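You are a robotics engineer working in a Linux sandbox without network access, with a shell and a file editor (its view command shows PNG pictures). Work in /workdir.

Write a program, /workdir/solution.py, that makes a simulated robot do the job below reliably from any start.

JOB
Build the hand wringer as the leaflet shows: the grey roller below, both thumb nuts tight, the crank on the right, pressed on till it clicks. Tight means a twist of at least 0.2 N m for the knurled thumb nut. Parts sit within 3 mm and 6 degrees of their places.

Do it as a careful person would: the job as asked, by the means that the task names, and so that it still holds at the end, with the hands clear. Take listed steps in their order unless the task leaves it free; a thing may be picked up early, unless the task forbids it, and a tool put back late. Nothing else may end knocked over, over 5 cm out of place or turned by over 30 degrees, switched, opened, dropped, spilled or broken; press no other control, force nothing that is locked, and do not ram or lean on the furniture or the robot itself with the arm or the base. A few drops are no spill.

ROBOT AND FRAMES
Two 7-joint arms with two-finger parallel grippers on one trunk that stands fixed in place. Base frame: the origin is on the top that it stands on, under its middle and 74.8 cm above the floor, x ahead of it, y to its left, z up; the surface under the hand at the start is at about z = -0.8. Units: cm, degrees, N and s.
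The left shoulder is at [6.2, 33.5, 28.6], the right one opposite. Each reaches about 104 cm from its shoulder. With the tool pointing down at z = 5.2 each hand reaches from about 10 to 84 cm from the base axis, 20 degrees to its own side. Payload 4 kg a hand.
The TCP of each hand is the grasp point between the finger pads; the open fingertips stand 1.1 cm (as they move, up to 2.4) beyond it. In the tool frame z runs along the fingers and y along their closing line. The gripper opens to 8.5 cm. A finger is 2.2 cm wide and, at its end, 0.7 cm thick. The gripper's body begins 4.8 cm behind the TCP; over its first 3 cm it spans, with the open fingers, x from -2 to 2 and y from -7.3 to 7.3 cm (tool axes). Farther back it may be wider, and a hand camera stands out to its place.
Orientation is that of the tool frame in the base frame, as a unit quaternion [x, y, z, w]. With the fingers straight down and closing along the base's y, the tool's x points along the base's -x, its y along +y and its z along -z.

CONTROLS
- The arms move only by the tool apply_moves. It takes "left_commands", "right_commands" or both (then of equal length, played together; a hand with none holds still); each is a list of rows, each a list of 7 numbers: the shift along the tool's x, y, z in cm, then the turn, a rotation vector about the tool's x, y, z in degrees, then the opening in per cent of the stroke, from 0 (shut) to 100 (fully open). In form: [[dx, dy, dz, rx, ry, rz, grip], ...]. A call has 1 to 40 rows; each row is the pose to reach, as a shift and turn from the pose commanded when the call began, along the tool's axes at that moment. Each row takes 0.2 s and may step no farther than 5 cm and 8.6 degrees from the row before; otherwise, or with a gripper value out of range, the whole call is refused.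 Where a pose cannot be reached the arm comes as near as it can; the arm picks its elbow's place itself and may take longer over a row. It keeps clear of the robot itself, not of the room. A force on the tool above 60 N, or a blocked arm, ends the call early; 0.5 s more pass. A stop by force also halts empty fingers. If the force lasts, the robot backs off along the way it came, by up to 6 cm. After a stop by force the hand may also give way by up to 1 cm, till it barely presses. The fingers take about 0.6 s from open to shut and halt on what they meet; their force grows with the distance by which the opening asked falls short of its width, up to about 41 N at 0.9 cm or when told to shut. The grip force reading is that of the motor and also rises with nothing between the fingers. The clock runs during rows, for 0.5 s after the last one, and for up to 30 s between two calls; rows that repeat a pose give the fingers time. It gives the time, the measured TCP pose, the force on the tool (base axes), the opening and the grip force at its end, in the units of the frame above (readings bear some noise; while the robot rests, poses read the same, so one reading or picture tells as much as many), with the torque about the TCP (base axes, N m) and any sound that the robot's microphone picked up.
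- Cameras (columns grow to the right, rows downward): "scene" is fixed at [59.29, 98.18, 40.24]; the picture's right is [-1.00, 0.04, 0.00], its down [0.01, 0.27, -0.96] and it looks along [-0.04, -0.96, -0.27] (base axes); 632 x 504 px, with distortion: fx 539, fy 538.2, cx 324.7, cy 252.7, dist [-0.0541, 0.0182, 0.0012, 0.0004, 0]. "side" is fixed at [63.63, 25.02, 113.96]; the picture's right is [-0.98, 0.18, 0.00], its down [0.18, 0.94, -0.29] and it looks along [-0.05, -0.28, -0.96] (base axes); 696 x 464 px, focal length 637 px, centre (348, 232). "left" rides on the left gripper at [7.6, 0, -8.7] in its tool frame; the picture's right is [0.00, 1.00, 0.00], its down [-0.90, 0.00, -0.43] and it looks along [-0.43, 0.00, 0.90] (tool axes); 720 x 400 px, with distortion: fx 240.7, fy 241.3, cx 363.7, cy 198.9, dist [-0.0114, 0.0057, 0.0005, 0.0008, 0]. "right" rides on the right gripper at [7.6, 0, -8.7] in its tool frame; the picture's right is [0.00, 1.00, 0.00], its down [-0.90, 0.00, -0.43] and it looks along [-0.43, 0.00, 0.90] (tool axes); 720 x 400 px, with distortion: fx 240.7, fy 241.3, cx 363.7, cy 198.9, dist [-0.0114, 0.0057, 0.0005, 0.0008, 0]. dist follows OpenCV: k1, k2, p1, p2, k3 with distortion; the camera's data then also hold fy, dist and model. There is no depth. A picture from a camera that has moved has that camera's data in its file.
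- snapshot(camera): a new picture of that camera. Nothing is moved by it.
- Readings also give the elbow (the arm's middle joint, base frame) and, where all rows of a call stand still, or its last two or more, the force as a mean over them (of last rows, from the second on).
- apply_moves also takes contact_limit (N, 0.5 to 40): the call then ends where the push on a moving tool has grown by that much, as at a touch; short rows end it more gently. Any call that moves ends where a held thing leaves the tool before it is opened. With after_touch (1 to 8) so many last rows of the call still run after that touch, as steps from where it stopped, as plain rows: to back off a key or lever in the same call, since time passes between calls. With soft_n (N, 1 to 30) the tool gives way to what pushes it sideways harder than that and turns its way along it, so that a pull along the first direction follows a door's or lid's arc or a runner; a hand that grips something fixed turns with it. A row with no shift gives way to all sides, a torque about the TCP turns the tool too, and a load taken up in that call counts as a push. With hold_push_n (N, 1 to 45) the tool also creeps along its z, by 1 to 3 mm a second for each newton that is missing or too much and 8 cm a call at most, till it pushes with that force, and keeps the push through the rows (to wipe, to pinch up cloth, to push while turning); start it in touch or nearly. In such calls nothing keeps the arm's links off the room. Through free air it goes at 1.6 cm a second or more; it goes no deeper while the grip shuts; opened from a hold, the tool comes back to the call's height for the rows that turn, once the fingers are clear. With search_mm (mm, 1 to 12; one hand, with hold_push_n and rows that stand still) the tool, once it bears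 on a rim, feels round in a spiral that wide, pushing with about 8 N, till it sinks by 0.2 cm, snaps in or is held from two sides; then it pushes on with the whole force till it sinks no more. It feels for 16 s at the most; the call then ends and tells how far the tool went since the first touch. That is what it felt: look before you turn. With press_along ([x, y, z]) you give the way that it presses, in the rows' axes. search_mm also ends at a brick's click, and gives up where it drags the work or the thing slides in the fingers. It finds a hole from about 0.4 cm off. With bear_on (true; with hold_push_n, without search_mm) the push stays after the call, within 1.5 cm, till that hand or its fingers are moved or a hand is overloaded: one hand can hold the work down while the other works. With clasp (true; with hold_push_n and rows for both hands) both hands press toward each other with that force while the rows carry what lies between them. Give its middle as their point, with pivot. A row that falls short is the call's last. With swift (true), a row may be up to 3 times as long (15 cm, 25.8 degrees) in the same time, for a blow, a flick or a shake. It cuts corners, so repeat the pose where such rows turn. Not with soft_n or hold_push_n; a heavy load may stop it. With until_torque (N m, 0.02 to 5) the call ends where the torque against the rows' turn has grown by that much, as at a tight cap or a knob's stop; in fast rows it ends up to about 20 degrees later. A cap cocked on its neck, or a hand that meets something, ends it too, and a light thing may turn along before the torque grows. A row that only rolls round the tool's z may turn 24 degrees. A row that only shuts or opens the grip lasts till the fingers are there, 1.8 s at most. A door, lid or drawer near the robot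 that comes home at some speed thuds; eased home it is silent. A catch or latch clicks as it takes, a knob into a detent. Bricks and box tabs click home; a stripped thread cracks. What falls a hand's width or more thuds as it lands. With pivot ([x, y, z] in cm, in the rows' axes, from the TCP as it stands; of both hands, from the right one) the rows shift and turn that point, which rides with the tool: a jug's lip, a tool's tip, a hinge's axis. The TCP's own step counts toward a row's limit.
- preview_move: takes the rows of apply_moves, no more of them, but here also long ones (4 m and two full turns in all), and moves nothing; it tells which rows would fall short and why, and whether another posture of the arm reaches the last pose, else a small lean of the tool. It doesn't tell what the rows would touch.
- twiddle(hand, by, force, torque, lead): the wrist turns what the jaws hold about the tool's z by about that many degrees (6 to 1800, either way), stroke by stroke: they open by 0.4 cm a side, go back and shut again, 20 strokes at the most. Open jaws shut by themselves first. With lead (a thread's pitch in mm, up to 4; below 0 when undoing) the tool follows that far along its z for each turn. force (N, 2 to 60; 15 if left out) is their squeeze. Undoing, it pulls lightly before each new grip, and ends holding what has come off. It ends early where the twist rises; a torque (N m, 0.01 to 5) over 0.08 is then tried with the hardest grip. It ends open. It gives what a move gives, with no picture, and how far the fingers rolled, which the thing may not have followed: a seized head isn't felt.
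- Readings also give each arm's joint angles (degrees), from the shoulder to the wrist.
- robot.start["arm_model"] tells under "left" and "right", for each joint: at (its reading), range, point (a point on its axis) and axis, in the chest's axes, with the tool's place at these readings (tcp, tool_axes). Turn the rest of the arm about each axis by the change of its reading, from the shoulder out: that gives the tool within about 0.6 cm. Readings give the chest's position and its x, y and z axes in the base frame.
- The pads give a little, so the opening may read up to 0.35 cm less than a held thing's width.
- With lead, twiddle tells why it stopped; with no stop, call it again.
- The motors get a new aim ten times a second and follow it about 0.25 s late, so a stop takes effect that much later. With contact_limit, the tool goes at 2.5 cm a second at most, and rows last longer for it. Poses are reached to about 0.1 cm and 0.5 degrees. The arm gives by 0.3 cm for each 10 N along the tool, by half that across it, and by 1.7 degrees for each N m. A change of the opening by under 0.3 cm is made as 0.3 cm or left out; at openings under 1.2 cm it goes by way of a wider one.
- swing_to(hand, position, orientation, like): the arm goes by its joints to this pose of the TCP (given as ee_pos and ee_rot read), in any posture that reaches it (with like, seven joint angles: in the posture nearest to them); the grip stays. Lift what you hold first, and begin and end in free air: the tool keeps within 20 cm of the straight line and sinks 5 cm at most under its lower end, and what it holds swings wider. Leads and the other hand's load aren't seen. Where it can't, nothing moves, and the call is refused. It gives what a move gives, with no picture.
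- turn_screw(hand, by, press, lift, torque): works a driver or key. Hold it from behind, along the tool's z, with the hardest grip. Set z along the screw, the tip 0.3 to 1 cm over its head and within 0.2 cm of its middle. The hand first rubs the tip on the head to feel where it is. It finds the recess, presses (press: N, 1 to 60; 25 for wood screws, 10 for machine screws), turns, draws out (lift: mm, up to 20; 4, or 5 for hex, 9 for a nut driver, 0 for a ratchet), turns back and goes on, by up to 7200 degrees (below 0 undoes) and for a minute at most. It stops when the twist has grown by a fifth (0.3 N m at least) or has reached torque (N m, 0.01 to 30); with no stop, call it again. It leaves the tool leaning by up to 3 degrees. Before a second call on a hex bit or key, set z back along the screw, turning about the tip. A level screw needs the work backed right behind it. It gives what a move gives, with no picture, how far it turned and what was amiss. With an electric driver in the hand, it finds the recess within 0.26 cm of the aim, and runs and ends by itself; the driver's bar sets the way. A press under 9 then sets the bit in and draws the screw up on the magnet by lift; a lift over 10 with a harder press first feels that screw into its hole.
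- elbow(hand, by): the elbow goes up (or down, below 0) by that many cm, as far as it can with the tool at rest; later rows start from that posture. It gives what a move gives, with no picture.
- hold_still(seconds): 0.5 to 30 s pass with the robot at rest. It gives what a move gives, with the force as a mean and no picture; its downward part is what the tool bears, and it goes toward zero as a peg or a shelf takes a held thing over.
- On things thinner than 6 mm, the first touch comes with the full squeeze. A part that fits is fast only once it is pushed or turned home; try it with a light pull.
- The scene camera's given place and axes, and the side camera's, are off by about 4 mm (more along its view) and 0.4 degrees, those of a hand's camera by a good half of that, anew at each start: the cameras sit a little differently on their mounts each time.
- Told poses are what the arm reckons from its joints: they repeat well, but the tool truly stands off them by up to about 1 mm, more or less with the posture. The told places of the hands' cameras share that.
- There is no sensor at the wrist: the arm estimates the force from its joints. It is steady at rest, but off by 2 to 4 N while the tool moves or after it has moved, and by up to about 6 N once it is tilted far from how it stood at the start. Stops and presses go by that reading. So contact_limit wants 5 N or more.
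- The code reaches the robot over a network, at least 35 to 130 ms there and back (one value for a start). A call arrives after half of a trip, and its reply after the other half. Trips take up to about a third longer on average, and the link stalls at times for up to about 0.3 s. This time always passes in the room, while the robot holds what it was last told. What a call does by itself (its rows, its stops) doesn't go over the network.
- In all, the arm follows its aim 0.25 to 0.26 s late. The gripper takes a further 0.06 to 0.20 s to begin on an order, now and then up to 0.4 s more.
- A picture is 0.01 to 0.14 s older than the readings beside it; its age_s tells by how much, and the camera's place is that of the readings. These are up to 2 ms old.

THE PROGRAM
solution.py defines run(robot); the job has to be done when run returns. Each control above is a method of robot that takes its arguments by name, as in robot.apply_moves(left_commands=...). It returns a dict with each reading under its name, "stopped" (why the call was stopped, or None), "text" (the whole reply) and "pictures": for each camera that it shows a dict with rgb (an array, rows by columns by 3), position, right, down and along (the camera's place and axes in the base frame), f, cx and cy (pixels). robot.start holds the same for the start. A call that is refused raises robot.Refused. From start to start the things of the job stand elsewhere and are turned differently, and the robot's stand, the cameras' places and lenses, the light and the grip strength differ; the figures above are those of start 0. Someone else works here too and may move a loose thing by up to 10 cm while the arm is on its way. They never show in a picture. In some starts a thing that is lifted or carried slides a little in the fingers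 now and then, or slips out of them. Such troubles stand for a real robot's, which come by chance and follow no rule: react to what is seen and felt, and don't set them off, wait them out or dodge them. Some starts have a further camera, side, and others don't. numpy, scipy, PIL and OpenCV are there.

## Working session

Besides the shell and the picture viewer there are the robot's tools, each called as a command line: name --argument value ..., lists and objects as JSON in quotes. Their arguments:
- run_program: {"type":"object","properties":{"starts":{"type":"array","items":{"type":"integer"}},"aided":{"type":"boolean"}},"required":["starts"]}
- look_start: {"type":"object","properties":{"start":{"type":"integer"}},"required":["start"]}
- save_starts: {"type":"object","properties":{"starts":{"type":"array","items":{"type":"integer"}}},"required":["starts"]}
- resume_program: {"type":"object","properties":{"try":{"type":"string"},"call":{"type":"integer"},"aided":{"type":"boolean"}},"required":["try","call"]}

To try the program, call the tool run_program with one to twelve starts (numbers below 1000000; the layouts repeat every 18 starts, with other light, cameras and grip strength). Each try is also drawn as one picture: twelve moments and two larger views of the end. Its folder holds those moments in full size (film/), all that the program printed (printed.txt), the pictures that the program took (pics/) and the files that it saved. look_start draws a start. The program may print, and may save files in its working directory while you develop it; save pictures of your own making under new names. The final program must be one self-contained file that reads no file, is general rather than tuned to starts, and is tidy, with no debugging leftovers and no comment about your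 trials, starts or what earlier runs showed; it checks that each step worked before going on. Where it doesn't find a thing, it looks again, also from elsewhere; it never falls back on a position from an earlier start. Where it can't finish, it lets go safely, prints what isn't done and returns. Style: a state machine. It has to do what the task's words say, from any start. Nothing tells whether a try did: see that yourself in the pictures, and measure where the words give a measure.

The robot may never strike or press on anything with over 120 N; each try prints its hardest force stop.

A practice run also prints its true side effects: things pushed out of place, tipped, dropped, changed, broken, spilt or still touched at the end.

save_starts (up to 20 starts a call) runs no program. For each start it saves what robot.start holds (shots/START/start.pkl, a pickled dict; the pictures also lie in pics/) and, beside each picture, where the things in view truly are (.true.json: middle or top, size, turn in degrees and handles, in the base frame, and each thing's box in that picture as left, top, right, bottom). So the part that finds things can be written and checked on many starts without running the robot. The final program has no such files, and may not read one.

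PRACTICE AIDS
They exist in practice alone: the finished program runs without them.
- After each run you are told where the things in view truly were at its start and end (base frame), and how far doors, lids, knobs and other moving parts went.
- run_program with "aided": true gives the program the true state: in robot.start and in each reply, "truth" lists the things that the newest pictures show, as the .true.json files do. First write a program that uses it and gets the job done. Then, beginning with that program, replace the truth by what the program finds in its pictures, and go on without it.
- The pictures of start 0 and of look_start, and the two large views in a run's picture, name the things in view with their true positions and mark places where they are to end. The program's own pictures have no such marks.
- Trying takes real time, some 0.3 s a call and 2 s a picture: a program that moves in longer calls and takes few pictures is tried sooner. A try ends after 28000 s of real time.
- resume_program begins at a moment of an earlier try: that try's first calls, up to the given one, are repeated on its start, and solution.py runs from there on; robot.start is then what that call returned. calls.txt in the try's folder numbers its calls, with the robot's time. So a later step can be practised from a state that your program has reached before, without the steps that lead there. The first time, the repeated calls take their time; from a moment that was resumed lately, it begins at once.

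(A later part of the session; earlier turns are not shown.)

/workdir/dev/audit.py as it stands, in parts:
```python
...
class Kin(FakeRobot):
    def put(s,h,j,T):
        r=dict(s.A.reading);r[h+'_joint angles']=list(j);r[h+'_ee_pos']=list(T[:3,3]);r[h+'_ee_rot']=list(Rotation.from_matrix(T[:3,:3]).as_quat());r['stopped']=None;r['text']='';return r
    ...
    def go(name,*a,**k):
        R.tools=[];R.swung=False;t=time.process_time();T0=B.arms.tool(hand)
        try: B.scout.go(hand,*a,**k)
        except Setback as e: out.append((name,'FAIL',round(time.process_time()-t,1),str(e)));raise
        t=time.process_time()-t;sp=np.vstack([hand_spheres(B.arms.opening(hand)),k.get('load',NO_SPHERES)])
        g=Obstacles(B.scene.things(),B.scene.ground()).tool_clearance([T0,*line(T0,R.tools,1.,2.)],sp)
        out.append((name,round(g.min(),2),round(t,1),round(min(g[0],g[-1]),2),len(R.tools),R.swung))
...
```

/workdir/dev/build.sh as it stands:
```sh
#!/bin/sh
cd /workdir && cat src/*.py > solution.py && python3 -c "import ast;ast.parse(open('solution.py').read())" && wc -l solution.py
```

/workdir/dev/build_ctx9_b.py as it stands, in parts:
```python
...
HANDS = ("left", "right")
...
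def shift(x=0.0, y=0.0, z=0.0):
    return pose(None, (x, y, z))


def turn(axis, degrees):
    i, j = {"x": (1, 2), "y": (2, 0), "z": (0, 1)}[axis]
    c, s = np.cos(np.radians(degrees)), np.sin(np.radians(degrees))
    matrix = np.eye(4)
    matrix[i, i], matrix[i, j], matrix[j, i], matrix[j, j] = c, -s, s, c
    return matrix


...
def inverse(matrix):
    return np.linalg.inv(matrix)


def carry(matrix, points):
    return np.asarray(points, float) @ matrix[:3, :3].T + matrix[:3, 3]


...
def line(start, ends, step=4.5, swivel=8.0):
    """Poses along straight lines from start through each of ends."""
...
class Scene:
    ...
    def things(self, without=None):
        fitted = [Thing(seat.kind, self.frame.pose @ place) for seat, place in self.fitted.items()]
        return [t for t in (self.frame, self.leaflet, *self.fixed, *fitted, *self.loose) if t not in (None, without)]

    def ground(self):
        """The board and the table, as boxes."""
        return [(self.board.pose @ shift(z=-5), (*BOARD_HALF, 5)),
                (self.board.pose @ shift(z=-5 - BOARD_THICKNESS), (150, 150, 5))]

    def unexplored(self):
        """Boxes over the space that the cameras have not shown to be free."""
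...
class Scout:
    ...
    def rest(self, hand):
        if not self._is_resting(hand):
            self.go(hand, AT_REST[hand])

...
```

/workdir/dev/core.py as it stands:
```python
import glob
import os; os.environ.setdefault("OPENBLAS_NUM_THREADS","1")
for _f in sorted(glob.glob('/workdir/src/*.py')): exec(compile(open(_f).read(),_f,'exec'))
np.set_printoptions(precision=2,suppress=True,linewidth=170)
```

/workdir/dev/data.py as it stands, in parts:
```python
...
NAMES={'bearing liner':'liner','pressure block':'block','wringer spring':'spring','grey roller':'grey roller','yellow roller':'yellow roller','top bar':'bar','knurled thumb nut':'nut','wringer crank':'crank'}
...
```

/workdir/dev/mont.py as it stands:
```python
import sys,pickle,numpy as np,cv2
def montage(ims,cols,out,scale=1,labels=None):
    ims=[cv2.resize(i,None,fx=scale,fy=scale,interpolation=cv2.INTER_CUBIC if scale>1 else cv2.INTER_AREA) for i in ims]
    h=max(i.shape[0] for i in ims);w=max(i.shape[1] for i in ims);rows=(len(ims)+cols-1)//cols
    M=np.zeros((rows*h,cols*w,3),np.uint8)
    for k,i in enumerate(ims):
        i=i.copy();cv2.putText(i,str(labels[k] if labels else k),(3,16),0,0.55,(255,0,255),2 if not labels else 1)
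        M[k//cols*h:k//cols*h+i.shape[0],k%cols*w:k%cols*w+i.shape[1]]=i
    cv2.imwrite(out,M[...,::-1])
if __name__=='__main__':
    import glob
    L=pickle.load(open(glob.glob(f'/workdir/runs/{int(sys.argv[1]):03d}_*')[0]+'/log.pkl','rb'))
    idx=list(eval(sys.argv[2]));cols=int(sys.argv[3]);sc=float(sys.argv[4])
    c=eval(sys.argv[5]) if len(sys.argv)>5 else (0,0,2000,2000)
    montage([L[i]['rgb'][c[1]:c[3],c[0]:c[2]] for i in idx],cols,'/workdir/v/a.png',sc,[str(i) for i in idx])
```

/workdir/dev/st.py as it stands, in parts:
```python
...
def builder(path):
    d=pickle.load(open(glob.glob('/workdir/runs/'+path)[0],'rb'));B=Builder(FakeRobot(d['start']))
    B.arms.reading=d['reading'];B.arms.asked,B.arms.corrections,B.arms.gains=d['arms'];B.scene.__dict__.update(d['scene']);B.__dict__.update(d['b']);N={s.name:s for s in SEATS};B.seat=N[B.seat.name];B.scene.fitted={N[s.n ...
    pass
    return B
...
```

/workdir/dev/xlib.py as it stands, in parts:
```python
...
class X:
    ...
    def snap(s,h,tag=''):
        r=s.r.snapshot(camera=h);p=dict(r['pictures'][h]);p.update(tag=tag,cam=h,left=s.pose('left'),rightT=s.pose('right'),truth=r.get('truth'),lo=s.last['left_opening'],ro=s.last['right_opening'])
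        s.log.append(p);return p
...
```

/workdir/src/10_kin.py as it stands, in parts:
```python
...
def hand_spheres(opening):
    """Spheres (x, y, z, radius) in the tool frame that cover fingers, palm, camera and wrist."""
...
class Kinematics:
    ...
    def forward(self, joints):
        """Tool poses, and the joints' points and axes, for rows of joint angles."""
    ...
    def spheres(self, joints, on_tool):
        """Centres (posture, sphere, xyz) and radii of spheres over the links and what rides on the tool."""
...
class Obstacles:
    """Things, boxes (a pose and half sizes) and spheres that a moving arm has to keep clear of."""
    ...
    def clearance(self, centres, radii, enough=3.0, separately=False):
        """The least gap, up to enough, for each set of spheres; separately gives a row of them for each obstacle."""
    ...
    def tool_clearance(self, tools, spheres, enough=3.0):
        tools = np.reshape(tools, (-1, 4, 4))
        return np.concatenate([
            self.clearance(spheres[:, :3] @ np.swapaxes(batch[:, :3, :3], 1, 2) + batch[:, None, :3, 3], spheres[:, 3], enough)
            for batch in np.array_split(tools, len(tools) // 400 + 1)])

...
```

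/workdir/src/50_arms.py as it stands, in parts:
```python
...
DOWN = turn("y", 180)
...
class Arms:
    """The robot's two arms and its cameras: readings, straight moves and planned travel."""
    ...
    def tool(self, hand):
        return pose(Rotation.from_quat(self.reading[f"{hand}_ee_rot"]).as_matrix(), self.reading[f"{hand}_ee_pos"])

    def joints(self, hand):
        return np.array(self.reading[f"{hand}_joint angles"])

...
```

```bash
cd /workdir/dev && cat > t.py <<'E'
from audit import *
f='049_start230/st078_choose.pkl'
j=np.array([-40.7, 67.3, -68.9, 122.8, 124.2, 21.8, -56.6])
for m in(old,new):
  Arms._margin=m
  for yaw in range(0,360,45):
    B=builder(f);R=Kin(B.arms.robot.start);R.A=B.arms;B.arms.robot=R;R.width=2.3;R.tools=[];R.swung=False
    B.scout.rest('left');K=B.arms.kinematics['right'];B.arms.reading=R.put('right',j,K.forward(j)[0][0]);B.arms.reading['right_opening']=2.3
    B.scene.loose=[t for t in B.scene.loose if t.kind!='liner'];T0=B.arms.tool('right')
    load=np.c_[carry(inverse(T0),np.array([57,-10.3,8.3])+np.linspace(-3.5,3.5,5)[:,None]*[.59,.81,0]),[1.2]*5]
    goal=shift(54.4,24.5,27)@turn('z',yaw-5)@DOWN@turn('y',43);R.tools=[];t=time.process_time()
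    try: B.scout.go('right',goal,load=load,then=[shift(z=-12)@goal])
    except Setback as e: print(yaw,e);continue
    g=Obstacles(B.scene.things(),B.scene.ground()).tool_clearance([T0,*line(T0,R.tools,1.,2.)],np.vstack([hand_spheres(2.3),load]))
    print(m.__name__,yaw,g.min().round(2),len(R.tools),R.swung,round(time.process_time()-t,1))
# how often do recorded postures lie in the unexplored boxes?
out=[]
for f in sorted(glob.glob('/workdir/runs/0[45]*/st*.pkl')):
    try: B=builder(f.split('runs/')[1])
    except Exception: continue
    for h in HANDS:
        c,r=B.arms.kinematics[h].spheres(B.arms.joints(h),hand_spheres(3))
        g=Obstacles(boxes=B.scene.unexplored()).clearance(c,r)[0]
        out.append((round(g,1),f[14:],h,B.arms.reading[h+'_elbow']))
print(len(out));[print(o) for o in sorted(out)[:12]]
E
python3 t.py
```

```text
0 there is no clear way for the right arm
45 there is no clear way for the right arm
90 there is no clear way for the right arm
135 there is no clear way for the right arm
old 180 -3.63 18 False 0.0
old 225 -3.46 14 False 0.0
old 270 -6.2 16 False 0.0
315 there is no clear way for the right arm
0 there is no clear way for the right arm
45 there is no clear way for the right arm
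90 there is no clear way for the right arm
135 there is no clear way for the right arm
_margin 180 1.91 20 False 0.3
_margin 225 3.0 13 False 0.1
_margin 270 3.0 15 False 0.1
315 there is no clear way for the right arm
2916
(np.float64(-8.8), '049_start230/st451_inspect.pkl', 'right', [41.58, -53.49, 37.7])
(np.float64(-5.7), '049_start227/st383_inspect.pkl', 'right', [40.97, -53.61, 39.6])
(np.float64(-5.4), '041_start122/st027_choose.pkl', 'right', [2.9, -25.39, 69.89])
(np.float64(-5.4), '041_start122/st027_inspect.pkl', 'right', [2.9, -25.39, 69.89])
(np.float64(-5.4), '041_start122/st031_choose.pkl', 'right', [2.91, -25.41, 69.9])
(np.float64(-5.3), '041_start122/st087_choose.pkl', 'right', [1.89, -26.08, 69.89])
(np.float64(-5.3), '041_start122/st100_choose.pkl', 'right', [1.89, -26.08, 69.89])
(np.float64(-5.3), '041_start122/st113_choose.pkl', 'right', [1.89, -26.08, 69.89])
(np.float64(-5.3), '041_start122/st126_choose.pkl', 'right', [1.89, -26.08, 69.89])
(np.float64(-5.3), '041_start122/st139_choose.pkl', 'right', [1.89, -26.08, 69.89])
(np.float64(-5.3), '041_start122/st150_choose.pkl', 'right', [1.89, -26.08, 69.89])
(np.float64(-5.3), '041_start122/st163_choose.pkl', 'right', [1.8, -26.1, 69.91])
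```

```bash
cd /workdir/dev && cat > t.py <<'E'
from st import *
import collections
out=collections.defaultdict(list)
for f in sorted(glob.glob('/workdir/runs/0[345]*/st*.pkl')):
    try: d=pickle.load(open(f,'rb'))
    except Exception: continue
    s=int(f.split('start')[1].split('/')[0])%18
    for h in HANDS:
        e=d['reading'][h+'_elbow']
        if e[2]<50: out[s].append((e[2],e,h,d['b']['seat'].name,f[14:-4]))
for s in range(18):
    print(s,[o[1:] for o in sorted(out[s])[:2]])
    T={}
    for k in(s,s+18,s+36):
        for f in glob.glob(f'/workdir/shots/{k}/pics/*.true.json'):
            j=json.load(open(f));j=j['things'] if isinstance(j,dict) and 'things' in j else j
            for t in j:
                if t['name'] not in NAMES and 'wringer' not in t['name']: T[t['name']]=t
    print('     ',[(n,t.get('centre') or t.get('top'),t.get('size')) for n,t in T.items() if (t.get('centre') or t.get('top'))[2]+t['size'][2]/2>18 and abs((t.get('centre') or t.get('top'))[1])<100][:4])
E
python3 t.py
```

```text
0 [([44.91, -27.01, 43.51], 'right', 'crank', '048_start216/st362_inspect'), ([35.78, 7.98, 44.6], 'left', 'right pressure block', '031_start0/st091_recover')]
      []
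1 [([25.5, -4.21, 31.8], 'left', 'right liner', '031_start1/st046_choose'), ([47.1, 40.3, 34.19], 'left', 'crank', '048_start217/st403_inspect')]
      []
2 [([31.5, -65.91, 34.92], 'right', 'crank', '045_start146/st354_inspect'), ([46.1, -36.8, 40.9], 'right', 'crank', '046_start200/st346_inspect')]
      []
3 [([43.29, 51.99, 33.2], 'left', 'crank', '043_start129/st364_turn_down'), ([43.01, -50.0, 39.31], 'right', 'crank', '048_start219/st360_inspect')]
      [('canning lid', [42.8, -58.6, 20.4], [6.6, 6.6, 0.8]), ('new plum jam jar', [42.8, -58.6, 14.9], [7.4, 7.4, 11.3])]
4 [([37.11, 60.21, 36.7], 'left', 'right liner', '042_start130/st062_choose'), ([37.11, 59.7, 38.2], 'left', 'right liner', '037_start112/st054_choose')]
      []
5 [([40.19, -55.71, 38.01], 'right', 'right pressure block', '048_start221/st125_choose'), ([45.51, -32.5, 43.09], 'right', 'crank', '048_start221/st391_inspect')]
      []
6 [([45.0, 18.31, 34.51], 'left', 'crank', '043_start132/st362_turn_down'), ([45.0, 18.29, 34.58], 'left', 'crank', '043_start132/st369_turn_down')]
      []
7 [([44.91, 24.41, 42.09], 'left', 'top bar', '043_start133/st151_recover'), ([44.3, 25.6, 44.41], 'left', 'top bar', '043_start133/st158_choose')]
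      []
8 [([46.69, -32.59, 39.41], 'right', 'right liner', '036_start8/st060_choose'), ([10.21, 6.9, 41.21], 'right', 'right pressure block', '037_start116/st119_recover')]
      [('canning lid', [18.8, -53.8, 20.9], [6.6, 6.6, 0.8])]
9 [([45.4, 42.51, 40.0], 'left', 'crank', '043_start135/st345_turn_down'), ([45.4, 42.51, 40.0], 'left', 'crank', '043_start135/st352_turn_down')]
      []
10 [([43.89, 51.0, 32.3], 'left', 'right liner', '046_start208/st079_choose'), ([29.29, 67.09, 36.7], 'left', 'right thumb nut', '044_start136/st286_inspect')]
      []
11 [([37.0, 60.1, 37.11], 'left', 'right liner', '044_start137/st058_choose'), ([40.97, -53.61, 39.6], 'right', 'crank', '049_start227/st383_inspect')]
      [('canning lid', [32.5, -56.4, 20.3], [6.6, 6.6, 0.8]), ('new plum jam jar', [32.5, -56.4, 14.9], [7.4, 7.4, 11.3])]
12 [([17.41, -7.38, 31.3], 'left', 'right liner', '041_start120/st058_choose'), ([46.49, 32.4, 40.08], 'left', 'crank', '045_start156/st354_inspect')]
      []
13 [([47.71, 31.4, 34.0], 'left', 'right pressure block', '041_start121/st164_choose'), ([44.2, 45.1, 41.3], 'left', 'right liner', '044_start139/st065_choose')]
      []
14 [([41.58, -53.49, 37.7], 'right', 'crank', '049_start230/st451_inspect'), ([35.1, 60.21, 42.09], 'left', 'right spring', '044_start140/st140_choose')]
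      [('canning lid', [28.0, -52.3, 21.0], [6.6, 6.6, 0.8]), ('new plum jam jar', [28.0, -52.3, 15.5], [7.4, 7.4, 11.3])]
15 [([47.4, 34.99, 35.9], 'left', 'top bar', '041_start123/st198_choose'), ([44.59, -46.5, 38.42], 'right', 'right liner', '036_start15/st203_choose')]
      []
16 [([45.2, 19.9, 36.41], 'left', 'crank', '044_start142/st332_turn_down'), ([45.2, 19.99, 36.48], 'left', 'crank', '044_start142/st353_turn_down')]
      []
17 [([43.79, 47.1, 40.7], 'left', 'crank', '045_start161/st380_turn_down'), ([41.61, 51.9, 40.91], 'left', 'right thumb nut', '049_start233/st264_choose')]
      []
```

```bash
cd /workdir && sh dev/build.sh && cp solution.py dev/build_ctx10_a.py && wc -l solution.py && diff dev/build_ctx9_b.py solution.py
```

```text
2237 solution.py
2237 solution.py
237,239c237,239
<     def clearance(self, centres, radii, enough=3.0):
<         """The least gap, up to enough, for each set of spheres."""
<         least = np.full(len(centres), float(enough))
---
>     def clearance(self, centres, radii, enough=3.0, separately=False):
>         """The least gap, up to enough, for each set of spheres; separately gives a row of them for each obstacle."""
>         rows = np.full((len(self.boxes) if separately else 1, len(centres)), float(enough))
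242c242
<         for into, half, rounding, shape in self.boxes:
---
>         for (into, half, rounding, shape), least in zip(self.boxes, itertools.cycle(rows)):
251c251
<         return least
---
>         return rows if separately else rows[0]
1300c1300
<         """The gap that a path keeps; it may shrink toward the given ends, where the hand is meant to be near things."""
---
>         """The gap that a path keeps; toward the given ends it may shrink to what each obstacle leaves there."""
1302,1307c1302,1304
<         margin = self.MARGIN
<         for group in obstacles:
<             gaps = group.clearance(centres, radii, self.MARGIN + 0.2)
<             excused = [gaps[end] - 0.15 + 0.15 * np.linalg.norm(centres[:, 0] - centres[end, 0], axis=1) for end in ends]
<             margin = gaps[gaps < np.min(excused, axis=0)].min(initial=margin)
<         return margin
---
>         gaps = np.vstack([group.clearance(centres, radii, self.MARGIN + 0.2, separately=True) for group in obstacles])
>         excused = [gaps[:, [end]] - 0.15 + 0.15 * np.linalg.norm(centres[:, 0] - centres[end, 0], axis=1) for end in ends]
>         return gaps[gaps < np.min(excused, axis=0)].min(initial=self.MARGIN)
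```

run_program --starts '[250,251,252,253,254,255,256,257,258,266]'

```text
start 250: the program ran to its end; ended at 853 s after 367 calls; force stops 0; side effects: none; picture: runs/064_start250/film.png
truly, at the start (base frame, cm): bearing liner middle [66.7, -14.1, 4.5], turned -82.0 degrees; pressure block middle [59.4, -13.4, 2.9], turned 168.0 degrees; wringer spring middle [27.0, 21.3, 1.5], turned -150.0 degrees; bearing liner middle [72.6, -23.5, 4.5], turned 39.0 degrees; pressure block middle [25.9, 5.1, 2.9], turned 11.0 degrees; wringer spring middle [13.7, 5.7, 1.5], turned 160.0 degrees; grey roller middle [70.0, -4.5, 2.4], turned 54.0 degrees; yellow roller middle [32.9, 22.7, 2.4], turned 54.0 degrees; top bar middle [48.0, -18.3, 1.6], turned -33.0 degrees; knurled thumb nut middle [64.0, 6.2, 1.3], turned -42.0 degrees; knurled thumb nut middle [55.6, 6.0, 1.3], turned -137.0 degrees; wringer crank middle [20.3, 13.9, 1.5], turned -105.0 degrees; wringer board middle [45.5, 1.8, 1.0], turned 144.0 degrees; wringer frame middle [43.1, -1.5, 8.3], turned 144.0 degrees; hand wringer leaflet middle [22.0, -20.8, 12.8], turned 152.0 degrees
truly, at the end (base frame, cm): bearing liner middle [35.5, 4.1, 6.7], turned -36.0 degrees; pressure block middle [50.9, -7.0, 11.5], turned 144.0 degrees; wringer spring middle [35.5, 4.2, 13.2], turned -119.0 degrees; bearing liner middle [50.9, -7.0, 6.7], turned 144.0 degrees; pressure block middle [35.5, 4.1, 11.5], turned 144.0 degrees; wringer spring middle [50.9, -6.9, 13.2], turned -20.0 degrees; grey roller middle [43.3, -1.5, 4.4], turned 54.0 degrees; yellow roller middle [42.3, -0.9, 8.4], turned 54.0 degrees; top bar middle [43.2, -1.4, 15.7], turned -36.0 degrees; knurled thumb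 nut middle [36.6, 5.8, 16.1], turned -132.0 degrees; knurled thumb nut middle [49.7, -8.6, 16.1], turned 128.0 degrees; wringer crank middle [31.8, 6.8, 5.8], turned -127.0 degrees; hand wringer leaflet middle [22.0, -20.8, 12.8], turned 152.0 degrees
The wringer is built.

start 251: the program ran to its end; ended at 882 s after 372 calls; force stops 0; side effects: none; picture: runs/064_start251/film.png
truly, at the start (base frame, cm): bearing liner middle [61.7, -4.5, 5.0], turned -38.0 degrees; pressure block middle [53.4, -16.0, 3.4], turned 24.0 degrees; wringer spring middle [55.5, 27.0, 2.0], turned -33.0 degrees; bearing liner middle [73.6, 9.5, 5.0], turned -71.0 degrees; pressure block middle [59.6, 32.1, 3.4], turned 24.0 degrees; wringer spring middle [48.0, 29.1, 2.0], turned -68.0 degrees; grey roller middle [65.9, -13.8, 2.9], turned -7.0 degrees; yellow roller middle [71.3, 31.9, 2.9], turned -7.0 degrees; top bar middle [36.2, -13.3, 1.8], turned 176.0 degrees; knurled thumb nut middle [67.0, 4.5, 1.7], turned 45.0 degrees; knurled thumb nut middle [76.1, 20.4, 1.7], turned -5.0 degrees; wringer crank middle [55.2, 47.2, 2.0], turned -141.0 degrees; hand wringer leaflet middle [29.3, 24.6, 13.2], turned 76.0 degrees; wringer frame middle [55.3, 11.1, 8.7], turned 83.0 degrees; wringer board middle [59.3, 10.7, 1.5], turned 83.0 degrees
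truly, at the end (base frame, cm): bearing liner middle [54.3, 1.6, 7.2], turned 83.0 degrees; pressure block middle [56.7, 20.4, 11.9], turned 83.0 degrees; wringer spring middle [56.7, 20.5, 13.7], turned -170.0 degrees; bearing liner middle [56.7, 20.5, 7.2], turned -97.0 degrees; pressure block middle [54.3, 1.6, 11.9], turned 83.0 degrees; wringer spring middle [54.4, 1.6, 13.7], turned -47.0 degrees; grey roller middle [55.5, 11.1, 4.9], turned 173.0 degrees; yellow roller middle [55.6, 12.0, 8.8], turned 172.0 degrees; top bar middle [55.5, 11.1, 16.1], turned 83.0 degrees; knurled thumb nut middle [52.3, 1.9, 16.6], turned 128.0 degrees; knurled thumb nut middle [58.6, 20.3, 16.6], turned -54.0 degrees; wringer crank middle [57.2, 24.9, 6.2], turned -10.0 degrees; canning lid middle [28.2, -55.6, 21.1], turned 163.0 degrees; jar sealer head middle [52.9, -67.7, 28.7], slid to 0.02 (shut 0.0, open 3.6); jar sealer pump middle [41.1, -69.3, 25.5], slid to -0.0 (shut 0.0, open 4.0); new plum jam jar middle [28.2, -55.6, 15.6], turned 163.0 degrees
truly, parts that move: jar sealer head slides from 0 (shut) to 36 (open) mm: 0.2 at the start, 0.2 to 0.2 on the way, 0.2 at the end; jar sealer pump slides from 0 (shut) to 40 (open) mm: -0 at the start, -0 to -0 on the way, -0 at the end
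left thumb nut: the fingers did not close on it as expected
The wringer is built.

start 252: the program ran to its end; ended at 1080 s after 452 calls; force stops 0; side effects: none; picture: runs/064_start252/film.png
truly, at the start (base frame, cm): bearing liner middle [77.8, -11.6, 4.7], turned 74.0 degrees; pressure block middle [57.4, -14.6, 3.2], turned -14.0 degrees; wringer spring middle [22.5, 1.0, 1.7], turned -93.0 degrees; bearing liner middle [64.3, -25.2, 4.7], turned 89.0 degrees; pressure block middle [31.1, 19.3, 3.1], turned 50.0 degrees; wringer spring middle [14.5, 9.9, 1.7], turned -19.0 degrees; grey roller middle [70.5, -13.4, 2.6], turned 44.0 degrees; yellow roller middle [38.3, 19.4, 2.6], turned 44.0 degrees; top bar middle [64.8, -37.0, 1.8], turned -133.0 degrees; knurled thumb nut middle [63.3, -0.2, 1.5], turned 41.0 degrees; knurled thumb nut middle [54.4, 1.5, 1.5], turned 152.0 degrees; wringer crank middle [18.5, 16.9, 1.7], turned -123.0 degrees; wringer frame middle [44.5, -6.1, 8.4], turned 134.0 degrees; hand wringer leaflet middle [24.2, -22.3, 13.0], turned 133.0 degrees; wringer board middle [47.3, -3.3, 1.2], turned 134.0 degrees
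truly, at the end (base frame, cm): bearing liner middle [37.9, 0.8, 6.9], turned 134.0 degrees; pressure block middle [37.9, 0.7, 11.7], turned 134.0 degrees; wringer spring middle [51.2, -12.8, 13.4], turned 12.0 degrees; bearing liner middle [51.1, -12.8, 6.9], turned -46.0 degrees; pressure block middle [51.1, -12.9, 11.7], turned -46.0 degrees; wringer spring middle [37.9, 0.7, 13.4], turned -50.0 degrees; grey roller middle [44.6, -6.0, 4.6], turned -136.0 degrees; yellow roller middle [43.9, -5.3, 8.6], turned 44.0 degrees; top bar middle [44.6, -6.0, 15.9], turned 134.0 degrees; knurled thumb nut middle [49.7, -14.2, 16.3], turned -2.0 degrees; knurled thumb nut middle [39.3, 2.1, 16.3], turned 76.0 degrees; wringer crank middle [34.9, 4.0, 6.0], turned -137.0 degrees; hand wringer leaflet middle [24.2, -22.3, 13.0], turned 133.0 degrees
truly, parts that move: jar sealer head slides from 0 (shut) to 36 (open) mm: 0.2 at the start, 0.2 to 0.2 on the way, 0.2 at the end
left liner: the right arm fell short by 14.9 cm: stopped in row 5 (right hand): the held thing left the tool; the commanded pose is now the measured one
right thumb nut: the fingers did not close on it as expected
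crank: the left arm fell short by 0.1 cm: stopped in row 13 (left hand): the held thing left the tool; the commanded pose is now the measured one
The wringer is built.

start 253: the program ran to its end; ended at 1822 s after 589 calls; force stops 0; side effects: none; picture: runs/064_start253/film.png
truly, at the start (base frame, cm): bearing liner middle [91.2, 8.2, 0.8], turned 63.0 degrees; pressure block middle [54.9, 27.7, 3.0], turned -19.0 degrees; wringer spring middle [14.7, 11.6, 1.6], turned -163.0 degrees; bearing liner middle [70.9, 10.3, 4.6], turned 175.0 degrees; pressure block middle [14.1, 16.4, 3.0], turned -43.0 degrees; wringer spring middle [26.2, 9.7, 1.6], turned -67.0 degrees; grey roller middle [72.6, 17.8, 2.5], turned 79.0 degrees; yellow roller middle [27.5, 26.8, 2.5], turned 79.0 degrees; top bar middle [69.7, -2.0, 1.7], turned 169.0 degrees; knurled thumb nut middle [53.7, 22.6, 1.4], turned 79.0 degrees; knurled thumb nut middle [46.1, 27.0, 1.4], turned 69.0 degrees; wringer crank middle [12.1, 5.3, 1.6], turned 12.0 degrees; hand wringer leaflet middle [45.9, -16.1, 12.9], turned 167.0 degrees; wringer frame middle [46.9, 9.2, 8.4], turned 169.0 degrees; wringer board middle [47.7, 13.1, 1.1], turned 169.0 degrees
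truly, at the end (base frame, cm): bearing liner middle [36.8, 11.5, 6.8], turned 168.0 degrees; pressure block middle [36.8, 11.4, 11.6], turned -12.0 degrees; wringer spring middle [78.5, 9.0, 1.6], turned 2.0 degrees; bearing liner middle [55.4, 7.6, 6.8], turned -12.0 degrees; pressure block middle [55.4, 7.7, 11.6], turned 168.0 degrees; wringer spring middle [55.5, 7.8, 13.3], turned -145.0 degrees; grey roller middle [46.2, 9.6, 4.5], turned 78.0 degrees; yellow roller middle [45.2, 9.6, 8.5], turned 78.0 degrees; top bar middle [69.8, -2.0, 1.7], turned 169.0 degrees; knurled thumb nut middle [47.9, 18.8, 1.4], turned 80.0 degrees; knurled thumb nut middle [46.2, 27.0, 1.4], turned 69.0 degrees; wringer crank middle [11.9, 5.1, 1.6], turned 11.0 degrees; hand wringer leaflet middle [45.9, -16.1, 12.9], turned 167.0 degrees
right liner: the left arm fell short by 29.6 cm: stopped in row 1 (left hand): the held thing left the tool; the commanded pose is now the measured one
right liner: it jams 1.5 cm short of its seat
left pressure block: the left arm fell short by 17.6 cm: stopped in row 5 (left hand): the held thing left the tool; the commanded pose is now the measured one
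right spring: it jams 1.6 cm short of its seat
right spring: it jams 1.8 cm short of its seat
right spring: it jams 1.8 cm short of its seat
right spring: it jams 1.7 cm short of its seat
right spring: it jams 1.8 cm short of its seat
right spring: it jams 1.9 cm short of its seat
right spring: it jams 1.8 cm short of its seat
right spring: it jams 1.9 cm short of its seat
right spring: it jams 1.9 cm short of its seat
right spring: it jams 1.7 cm short of its seat
Not done: right spring, top bar, left thumb nut, right thumb nut, crank

start 254: the program ran to its end; ended at 928 s after 384 calls; force stops 0; side effects: none; picture: runs/064_start254/film.png
truly, at the start (base frame, cm): bearing liner middle [48.9, -25.8, 4.1], turned 158.0 degrees; pressure block middle [32.5, -27.5, 2.5], turned 129.0 degrees; wringer spring middle [71.5, 23.8, 1.1], turned -21.0 degrees; bearing liner middle [56.7, -18.8, 4.1], turned -30.0 degrees; pressure block middle [67.3, 5.5, 2.5], turned -39.0 degrees; wringer spring middle [56.5, 14.6, 1.1], turned -158.0 degrees; grey roller middle [39.7, -27.4, 2.0], turned -47.0 degrees; yellow roller middle [73.5, 3.9, 2.0], turned -47.0 degrees; top bar middle [18.2, -26.9, 0.9], turned 142.0 degrees; knurled thumb nut middle [54.7, -14.9, 0.9], turned -47.0 degrees; knurled thumb nut middle [61.3, -5.4, 0.9], turned -78.0 degrees; wringer crank middle [74.6, 16.8, 1.1], turned 21.0 degrees; wringer frame middle [47.8, -1.5, 7.8], turned 43.0 degrees; hand wringer leaflet middle [27.9, 17.5, 12.4], turned 47.0 degrees; wringer board middle [50.5, -4.4, 0.6], turned 43.0 degrees
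truly, at the end (base frame, cm): bearing liner middle [40.8, -8.0, 6.3], turned 42.0 degrees; pressure block middle [40.8, -8.0, 11.1], turned 43.0 degrees; wringer spring middle [54.9, 4.8, 12.8], turned 168.0 degrees; bearing liner middle [54.8, 4.9, 6.3], turned -138.0 degrees; pressure block middle [54.8, 4.9, 11.1], turned -137.0 degrees; wringer spring middle [40.8, -8.0, 12.8], turned -129.0 degrees; grey roller middle [47.8, -1.6, 4.0], turned 132.0 degrees; yellow roller middle [48.5, -0.9, 8.0], turned -48.0 degrees; top bar middle [47.8, -1.5, 15.3], turned -138.0 degrees; knurled thumb nut middle [39.5, -6.5, 15.7], turned -110.0 degrees; knurled thumb nut middle [56.1, 3.5, 15.7], turned 24.0 degrees; wringer crank middle [58.1, 7.8, 5.4], turned 121.0 degrees; hand wringer leaflet middle [27.9, 17.5, 12.4], turned 47.0 degrees
top bar: there is no clear way for the right arm
The wringer is built.

start 255: the program ran to its end; ended at 1076 s after 484 calls; force stops 0; side effects: none; picture: runs/064_start255/film.png
truly, at the start (base frame, cm): bearing liner middle [74.6, -10.3, 5.0], turned 92.0 degrees; pressure block middle [56.8, -1.5, 3.4], turned 14.0 degrees; wringer spring middle [57.8, 36.5, 2.0], turned -155.0 degrees; bearing liner middle [72.6, 15.9, 5.0], turned -79.0 degrees; pressure block middle [45.9, 32.8, 3.4], turned 171.0 degrees; wringer spring middle [42.4, 46.6, 2.0], turned 49.0 degrees; grey roller middle [69.2, -8.9, 2.9], turned 7.0 degrees; yellow roller middle [63.5, 36.8, 2.9], turned 7.0 degrees; top bar middle [55.2, -26.4, 1.9], turned 110.0 degrees; knurled thumb nut middle [69.6, 7.3, 1.7], turned 136.0 degrees; knurled thumb nut middle [72.8, 23.8, 1.0], turned 68.0 degrees; wringer crank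 middle [39.8, 35.8, 1.8], turned 40.0 degrees; hand wringer leaflet middle [28.6, 20.8, 13.2], turned 101.0 degrees; wringer frame middle [52.9, 12.7, 8.7], turned 97.0 degrees; wringer board middle [56.9, 13.2, 1.5], turned 97.0 degrees; canning lid middle [42.8, -58.6, 21.1], turned 177.0 degrees
truly, at the end (base frame, cm): bearing liner middle [51.8, 22.1, 7.2], turned 97.0 degrees; pressure block middle [51.7, 22.1, 11.9], turned -83.0 degrees; wringer spring middle [54.1, 3.3, 13.7], turned 56.0 degrees; bearing liner middle [54.2, 3.3, 7.2], turned -83.0 degrees; pressure block middle [54.1, 3.3, 11.9], turned -83.0 degrees; wringer spring middle [51.6, 22.1, 13.7], turned -175.0 degrees; grey roller middle [52.9, 12.7, 4.8], turned 7.0 degrees; yellow roller middle [52.9, 13.8, 8.8], turned 7.0 degrees; top bar middle [53.0, 12.8, 16.1], turned -83.0 degrees; knurled thumb nut middle [52.2, 3.1, 16.5], turned -131.0 degrees; knurled thumb nut middle [53.7, 22.4, 16.5], turned -70.0 degrees; wringer crank middle [39.8, 35.8, 1.7], turned 40.0 degrees; canning lid middle [42.8, -58.6, 21.1], turned 177.0 degrees; canning lid middle [32.9, -59.9, 21.1], turned 177.0 degrees; new plum jam jar middle [42.8, -58.6, 15.6], turned 177.0 degrees; new apple sauce jar middle [32.9, -59.9, 15.6], turned 177.0 degrees
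left thumb nut: the fingers did not close on it as expected
crank: it is not to be seen
crank: it is not to be seen
crank: it is not to be seen
crank: it is not to be seen
crank: it is not to be seen
crank: it is not to be seen
Not done: crank

start 256: the program ran to its end; ended at 900 s after 383 calls; force stops 0; side effects: none; picture: runs/064_start256/film.png
truly, at the start (base frame, cm): bearing liner middle [81.9, -23.4, 0.9], turned 40.0 degrees; pressure block middle [62.5, -3.6, 3.2], turned -11.0 degrees; wringer spring middle [36.9, 15.1, 1.8], turned -11.0 degrees; bearing liner middle [56.7, 9.0, 4.8], turned -178.0 degrees; pressure block middle [29.7, 19.4, 3.2], turned -1.0 degrees; wringer spring middle [16.3, 20.6, 1.8], turned 1.0 degrees; grey roller middle [71.5, -3.5, 2.7], turned 52.0 degrees; yellow roller middle [35.0, 24.5, 2.7], turned 52.0 degrees; top bar middle [69.3, -24.8, 1.9], turned 134.0 degrees; knurled thumb nut middle [61.9, 7.5, 1.5], turned 173.0 degrees; knurled thumb nut middle [50.0, 11.6, 1.5], turned 52.0 degrees; wringer crank middle [18.0, 12.3, 1.8], turned -71.0 degrees; hand wringer leaflet middle [36.8, -24.6, 13.0], turned 144.0 degrees; wringer frame middle [44.6, 0.1, 8.5], turned 142.0 degrees; wringer board middle [47.1, 3.3, 1.3], turned 142.0 degrees
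truly, at the end (base frame, cm): bearing liner middle [37.1, 6.0, 7.0], turned 142.0 degrees; pressure block middle [52.2, -5.6, 11.7], turned 142.0 degrees; wringer spring middle [52.2, -5.6, 13.5], turned 3.0 degrees; bearing liner middle [52.2, -5.6, 7.0], turned -38.0 degrees; pressure block middle [37.1, 5.9, 11.7], turned 142.0 degrees; wringer spring middle [37.1, 6.0, 13.5], turned -29.0 degrees; grey roller middle [44.6, 0.2, 4.7], turned -126.0 degrees; yellow roller middle [43.8, 0.8, 8.7], turned 52.0 degrees; top bar middle [44.7, 0.2, 15.9], turned -37.0 degrees; knurled thumb nut middle [51.0, -7.2, 16.4], turned 18.0 degrees; knurled thumb nut middle [38.3, 7.5, 16.4], turned 124.0 degrees; wringer crank middle [33.5, 8.8, 6.0], turned -128.0 degrees; hand wringer leaflet middle [36.8, -24.6, 13.0], turned 144.0 degrees
truly, parts that move: jar sealer head slides from 0 (shut) to 36 (open) mm: 0.2 at the start, 0.2 to 0.2 on the way, 0.2 at the end
The wringer is built.

start 257: the program ran to its end; ended at 853 s after 362 calls; force stops 0; side effects: none; picture: runs/064_start257/film.png
truly, at the start (base frame, cm): bearing liner middle [67.2, 1.1, 4.6], turned 87.0 degrees; pressure block middle [60.7, -10.6, 3.1], turned 38.0 degrees; wringer spring middle [28.8, 11.2, 1.6], turned -90.0 degrees; bearing liner middle [69.3, -14.8, 4.6], turned -137.0 degrees; pressure block middle [27.8, -0.7, 3.0], turned 151.0 degrees; wringer spring middle [15.6, 11.4, 1.6], turned -177.0 degrees; grey roller middle [71.9, -8.9, 2.5], turned 55.0 degrees; yellow roller middle [34.0, 17.2, 2.5], turned 55.0 degrees; top bar middle [67.2, -34.5, 1.7], turned -127.0 degrees; knurled thumb nut middle [61.7, 3.2, 1.4], turned -46.0 degrees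; knurled thumb nut middle [52.1, 5.6, 1.4], turned 79.0 degrees; wringer crank middle [16.7, 2.2, 1.6], turned -75.0 degrees; hand wringer leaflet middle [34.4, -30.4, 12.9], turned 142.0 degrees; wringer frame middle [44.9, -6.7, 8.4], turned 145.0 degrees; wringer board middle [47.2, -3.4, 1.1], turned 145.0 degrees
truly, at the end (base frame, cm): bearing liner middle [37.2, -1.2, 6.8], turned 145.0 degrees; pressure block middle [37.1, -1.2, 11.6], turned 145.0 degrees; wringer spring middle [37.1, -1.2, 13.4], turned -150.0 degrees; bearing liner middle [52.8, -12.1, 6.8], turned -35.0 degrees; pressure block middle [52.8, -12.0, 11.6], turned 145.0 degrees; wringer spring middle [52.8, -12.0, 13.4], turned 62.0 degrees; grey roller middle [45.0, -6.6, 4.5], turned -125.0 degrees; yellow roller middle [44.1, -6.1, 8.5], turned -125.0 degrees; top bar middle [45.0, -6.6, 15.8], turned -35.0 degrees; knurled thumb nut middle [51.7, -13.7, 16.2], turned 161.0 degrees; knurled thumb nut middle [38.3, 0.3, 16.2], turned 104.0 degrees; wringer crank middle [33.5, 1.5, 5.9], turned 55.0 degrees; hand wringer leaflet middle [34.4, -30.4, 12.9], turned 142.0 degrees
The wringer is built.

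start 258: the program ran to its end; ended at 1739 s after 594 calls; force stops 0; side effects: pb nut0 on the floor; picture: runs/064_start258/film.png
truly, at the start (base frame, cm): bearing liner middle [77.9, -27.0, 1.7], turned 41.0 degrees; pressure block middle [49.0, 9.2, 3.4], turned 50.0 degrees; wringer spring middle [24.2, 9.1, 2.0], turned 144.0 degrees; bearing liner middle [82.1, -22.0, 1.7], turned 48.0 degrees; pressure block middle [20.5, 21.8, 3.4], turned -122.0 degrees; wringer spring middle [24.8, 3.5, 2.0], turned 153.0 degrees; grey roller middle [69.5, -5.6, 2.9], turned 52.0 degrees; yellow roller middle [33.0, 22.5, 2.9], turned 52.0 degrees; top bar middle [62.3, -30.5, 2.1], turned 16.0 degrees; knurled thumb nut middle [59.8, 12.0, 1.2], turned -37.0 degrees; knurled thumb nut middle [48.2, 15.6, 1.7], turned 172.0 degrees; wringer crank middle [15.8, 16.0, 2.0], turned 69.0 degrees; hand wringer leaflet middle [25.1, -23.5, 13.2], turned 144.0 degrees; wringer frame middle [42.6, -1.9, 8.7], turned 142.0 degrees; wringer board middle [45.1, 1.2, 1.5], turned 142.0 degrees
truly, at the end (base frame, cm): bearing liner middle [50.2, -7.7, 7.1], turned -37.0 degrees; pressure block middle [50.3, -7.7, 11.9], turned 142.0 degrees; wringer spring middle [35.2, 3.9, 13.7], turned 84.0 degrees; bearing liner middle [35.2, 3.8, 7.1], turned -37.0 degrees; pressure block middle [35.1, 3.9, 11.9], turned 142.0 degrees; wringer spring middle [50.3, -7.6, 13.7], turned 42.0 degrees; grey roller middle [42.7, -1.9, 4.8], turned 53.0 degrees; yellow roller middle [41.9, -1.4, 8.8], turned 53.0 degrees; top bar middle [42.6, -1.9, 16.1], turned 143.0 degrees; knurled thumb nut middle [63.7, 18.0, -73.2], turned -46.0 degrees; knurled thumb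 nut middle [49.0, -9.3, 16.5], turned -87.0 degrees; wringer crank middle [15.8, 16.0, 2.0], turned 69.0 degrees; hand wringer leaflet middle [25.1, -23.5, 13.2], turned 144.0 degrees
truly, parts that move: jar sealer head slides from 0 (shut) to 36 (open) mm: 0.2 at the start, 0.2 to 0.2 on the way, 0.2 at the end
left liner: it slipped out of the fingers
right liner: it is not to be seen
right pressure block: the right arm fell short by 19.2 cm: stopped in row 3 (right hand): the held thing left the tool; the commanded pose is now the measured one
right thumb nut: it slipped out of the fingers
right thumb nut: it is not to be seen
right thumb nut: it is not to be seen
right thumb nut: it is not to be seen
right thumb nut: it is not to be seen
right thumb nut: it is not to be seen
Not done: right thumb nut, crank

start 266: the program ran to its end; ended at 1132 s after 431 calls; force stops 0; side effects: none; picture: runs/064_start266/film.png
truly, at the start (base frame, cm): bearing liner middle [53.9, -17.1, 4.4], turned 85.0 degrees; pressure block middle [66.0, 4.9, 2.8], turned -115.0 degrees; wringer spring middle [41.9, 46.7, 0.3], turned -97.0 degrees; bearing liner middle [56.6, -28.9, 1.1], turned -166.0 degrees; pressure block middle [49.8, 48.9, 2.8], turned -103.0 degrees; wringer spring middle [45.6, 42.1, 1.4], turned -101.0 degrees; grey roller middle [64.6, -9.5, 2.3], turned -5.0 degrees; yellow roller middle [68.9, 36.3, 2.3], turned -5.0 degrees; top bar middle [45.4, -18.7, 1.5], turned -93.0 degrees; knurled thumb nut middle [74.5, 10.7, 0.5], turned 92.0 degrees; knurled thumb nut middle [67.8, 14.0, 1.2], turned -95.0 degrees; wringer crank middle [58.4, 48.3, 1.4], turned 3.0 degrees; hand wringer leaflet middle [26.7, 12.6, 12.7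], turned 85.0 degrees; wringer frame middle [53.4, 15.1, 8.1], turned 85.0 degrees; canning lid middle [28.0, -52.3, 20.5], turned 165.0 degrees; new plum jam jar middle [28.0, -52.3, 15.1], turned 165.0 degrees
truly, at the end (base frame, cm): bearing liner middle [52.6, 5.6, 6.6], turned -95.0 degrees; pressure block middle [52.6, 5.6, 11.4], turned 85.0 degrees; wringer spring middle [54.3, 24.5, 13.1], turned 41.0 degrees; bearing liner middle [54.3, 24.5, 6.6], turned -95.0 degrees; pressure block middle [54.3, 24.5, 11.4], turned 85.0 degrees; wringer spring middle [52.7, 5.6, 13.1], turned 93.0 degrees; grey roller middle [53.5, 15.1, 4.3], turned 175.0 degrees; yellow roller middle [53.5, 16.0, 8.3], turned -4.0 degrees; top bar middle [53.5, 15.1, 15.5], turned -95.0 degrees; knurled thumb nut middle [56.2, 24.4, 16.0], turned -9.0 degrees; knurled thumb nut middle [50.6, 5.8, 16.0], turned 173.0 degrees; wringer crank middle [54.6, 28.9, 5.6], turned -6.0 degrees; canning lid middle [28.0, -52.3, 20.5], turned 165.0 degrees; jar sealer head middle [53.0, -63.7, 28.1], slid to 0.02 (shut 0.0, open 3.6); jar sealer pump middle [41.3, -65.6, 25.0], slid to -0.0 (shut 0.0, open 4.0); new plum jam jar middle [28.0, -52.3, 15.1], turned 165.0 degrees
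truly, parts that move: jar sealer head slides from 0 (shut) to 36 (open) mm: 0.2 at the start, 0.2 to 0.2 on the way, 0.2 at the end; jar sealer pump slides from 0 (shut) to 40 (open) mm: -0 at the start, -0 to -0 on the way, -0 at the end
left liner: it slipped out of the fingers
The wringer is built.
```

```bash
cd /workdir/dev && cat > pl.py <<'E'
"""pl.py RUN first last: list calls with pictures"""
import sys,glob,json
d='/workdir/runs/'+sys.argv[1];a,b=map(int,sys.argv[2:4])
fs=iter(sorted((f for f in glob.glob(d+'/pics/*.json') if '/000_' not in f),key=lambda f:int(f.split('/')[-1].split('_')[0])))
o=[]
for l in open(d+'/calls.txt'):
    n,t,_,c=l.split()[:4]
    if c=='snapshot':
        f=next(fs);j=json.load(open(f))
        if a<=int(n)<=b: print(''.join(o),n,t,f.split('/')[-1][:-5],[round(x) for x in j['position']])
        o=[]
    else: o.append({'apply_moves':'.'}.get(c,c[0]))
E
python3 pl.py 064_start253 195 330
```

```text
... 195 540.2 227_left [34, 1, 26]
. 197 545.4 229_left [20, 13, 18]
.... 202 559.8 234_left [58, 14, 30]
. 204 562.2 236_left [58, 15, 26]
... 208 569.7 241_left [57, 15, 30]
.. 211 577.9 244_right [12, 19, 18]
.... 216 586.4 249_right [39, 19, 30]
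. 218 588.7 251_right [39, 19, 27]
. 220 591.3 253_right [39, 19, 26]
.. 223 604.0 257_right [38, 20, 26]
. 225 606.3 259_right [39, 19, 26]
.. 228 625.3 262_right [40, 19, 26]
.. 231 643.6 266_right [40, 19, 26]
. 233 646.3 268_right [39, 20, 26]
... 237 672.0 272_right [28, 11, 15]
... 241 677.8 277_right [29, 11, 18]
.. 244 686.3 280_left [38, 3, 18]
.... 249 695.8 285_left [36, 5, 30]
. 251 698.3 287_left [35, 4, 26]
. 253 700.9 289_left [35, 4, 26]
.. 256 719.2 293_left [36, 4, 26]
. 258 721.0 295_left [35, 4, 26]
.. 261 739.3 298_left [35, 4, 26]
. 263 741.4 300_left [35, 4, 26]
... 267 760.5 305_left [44, 31, 15]
... 271 767.2 309_left [44, 31, 18]
. 273 771.3 311_left [45, 20, 18]
.... 278 781.8 316_left [38, 19, 30]
. 280 784.1 318_left [38, 19, 26]
. 282 786.8 320_left [38, 19, 26]
.. 285 805.1 324_left [38, 19, 26]
. 287 807.1 326_left [38, 19, 26]
.. 290 822.9 329_left [37, 19, 26]
.. 293 841.5 332_left [37, 19, 25]
.... 298 860.4 338_left [36, 19, 31]
. 300 861.9 340_left [37, 12, 31]
. 302 864.0 342_left [40, 27, 30]
. 304 867.7 344_left [34, 6, 21]
. 306 871.5 346_left [45, 24, 20]
. 308 876.0 348_left [29, 8, 25]
. 310 880.2 350_left [34, 27, 20]
. 312 884.7 352_left [46, 8, 29]
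. 314 886.8 354_left [57, 19, 31]
. 316 919.6 357_left [47, 11, 30]
. 318 921.1 359_left [57, 9, 37]
. 320 922.6 361_left [59, 19, 30]
. 322 925.1 363_left [28, 15, 30]
.. 325 933.2 366_right [80, 4, 30]
. 327 938.5 368_right [23, 12, 30]
. 329 942.0 370_right [57, 10, 37]
```

View /workdir/runs/064_start253/film.png

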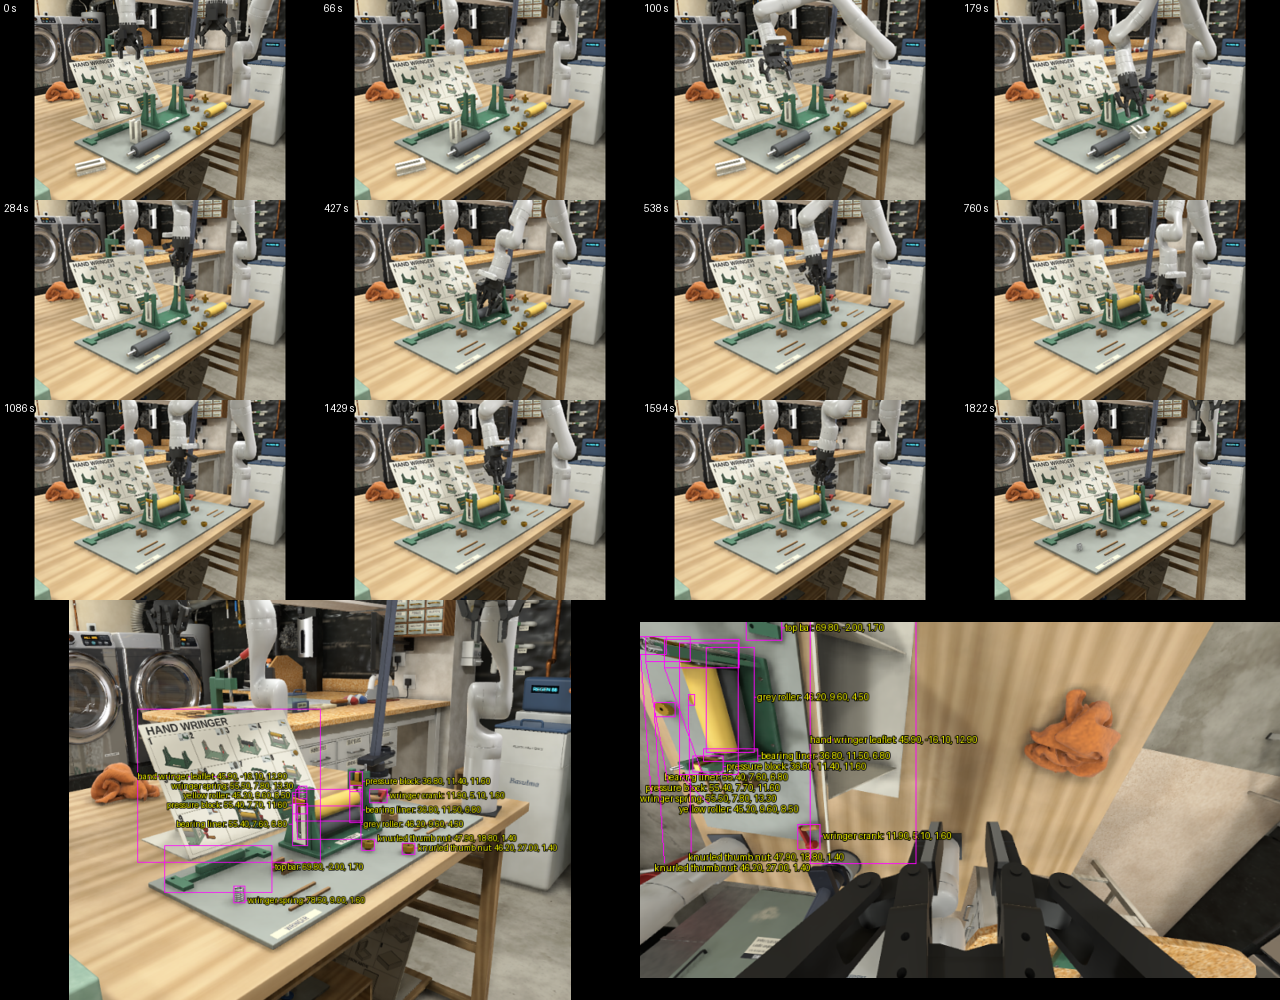

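```bash
cd /workdir/dev && cat > pc.py <<'E'
"""pc.py RUN cols scale x0 y0 x1 y1 names -> crops"""
import sys,cv2
from mont import montage
r,cols,sc,x0,y0,x1,y1,*n=sys.argv[1:]
montage([cv2.imread(f'/workdir/runs/{r}/pics/{k}.png')[int(y0):int(y1),int(x0):int(x1),::-1] for k in n],int(cols),'/workdir/v/a.png',float(sc),n)
E
python3 pc.py 064_start253 4 2 280 140 450 320 236_left 249_right 251_right 253_right 257_right 262_right 285_left 287_left 289_left 293_left 316_left 318_left
```

```text
(no output)
```

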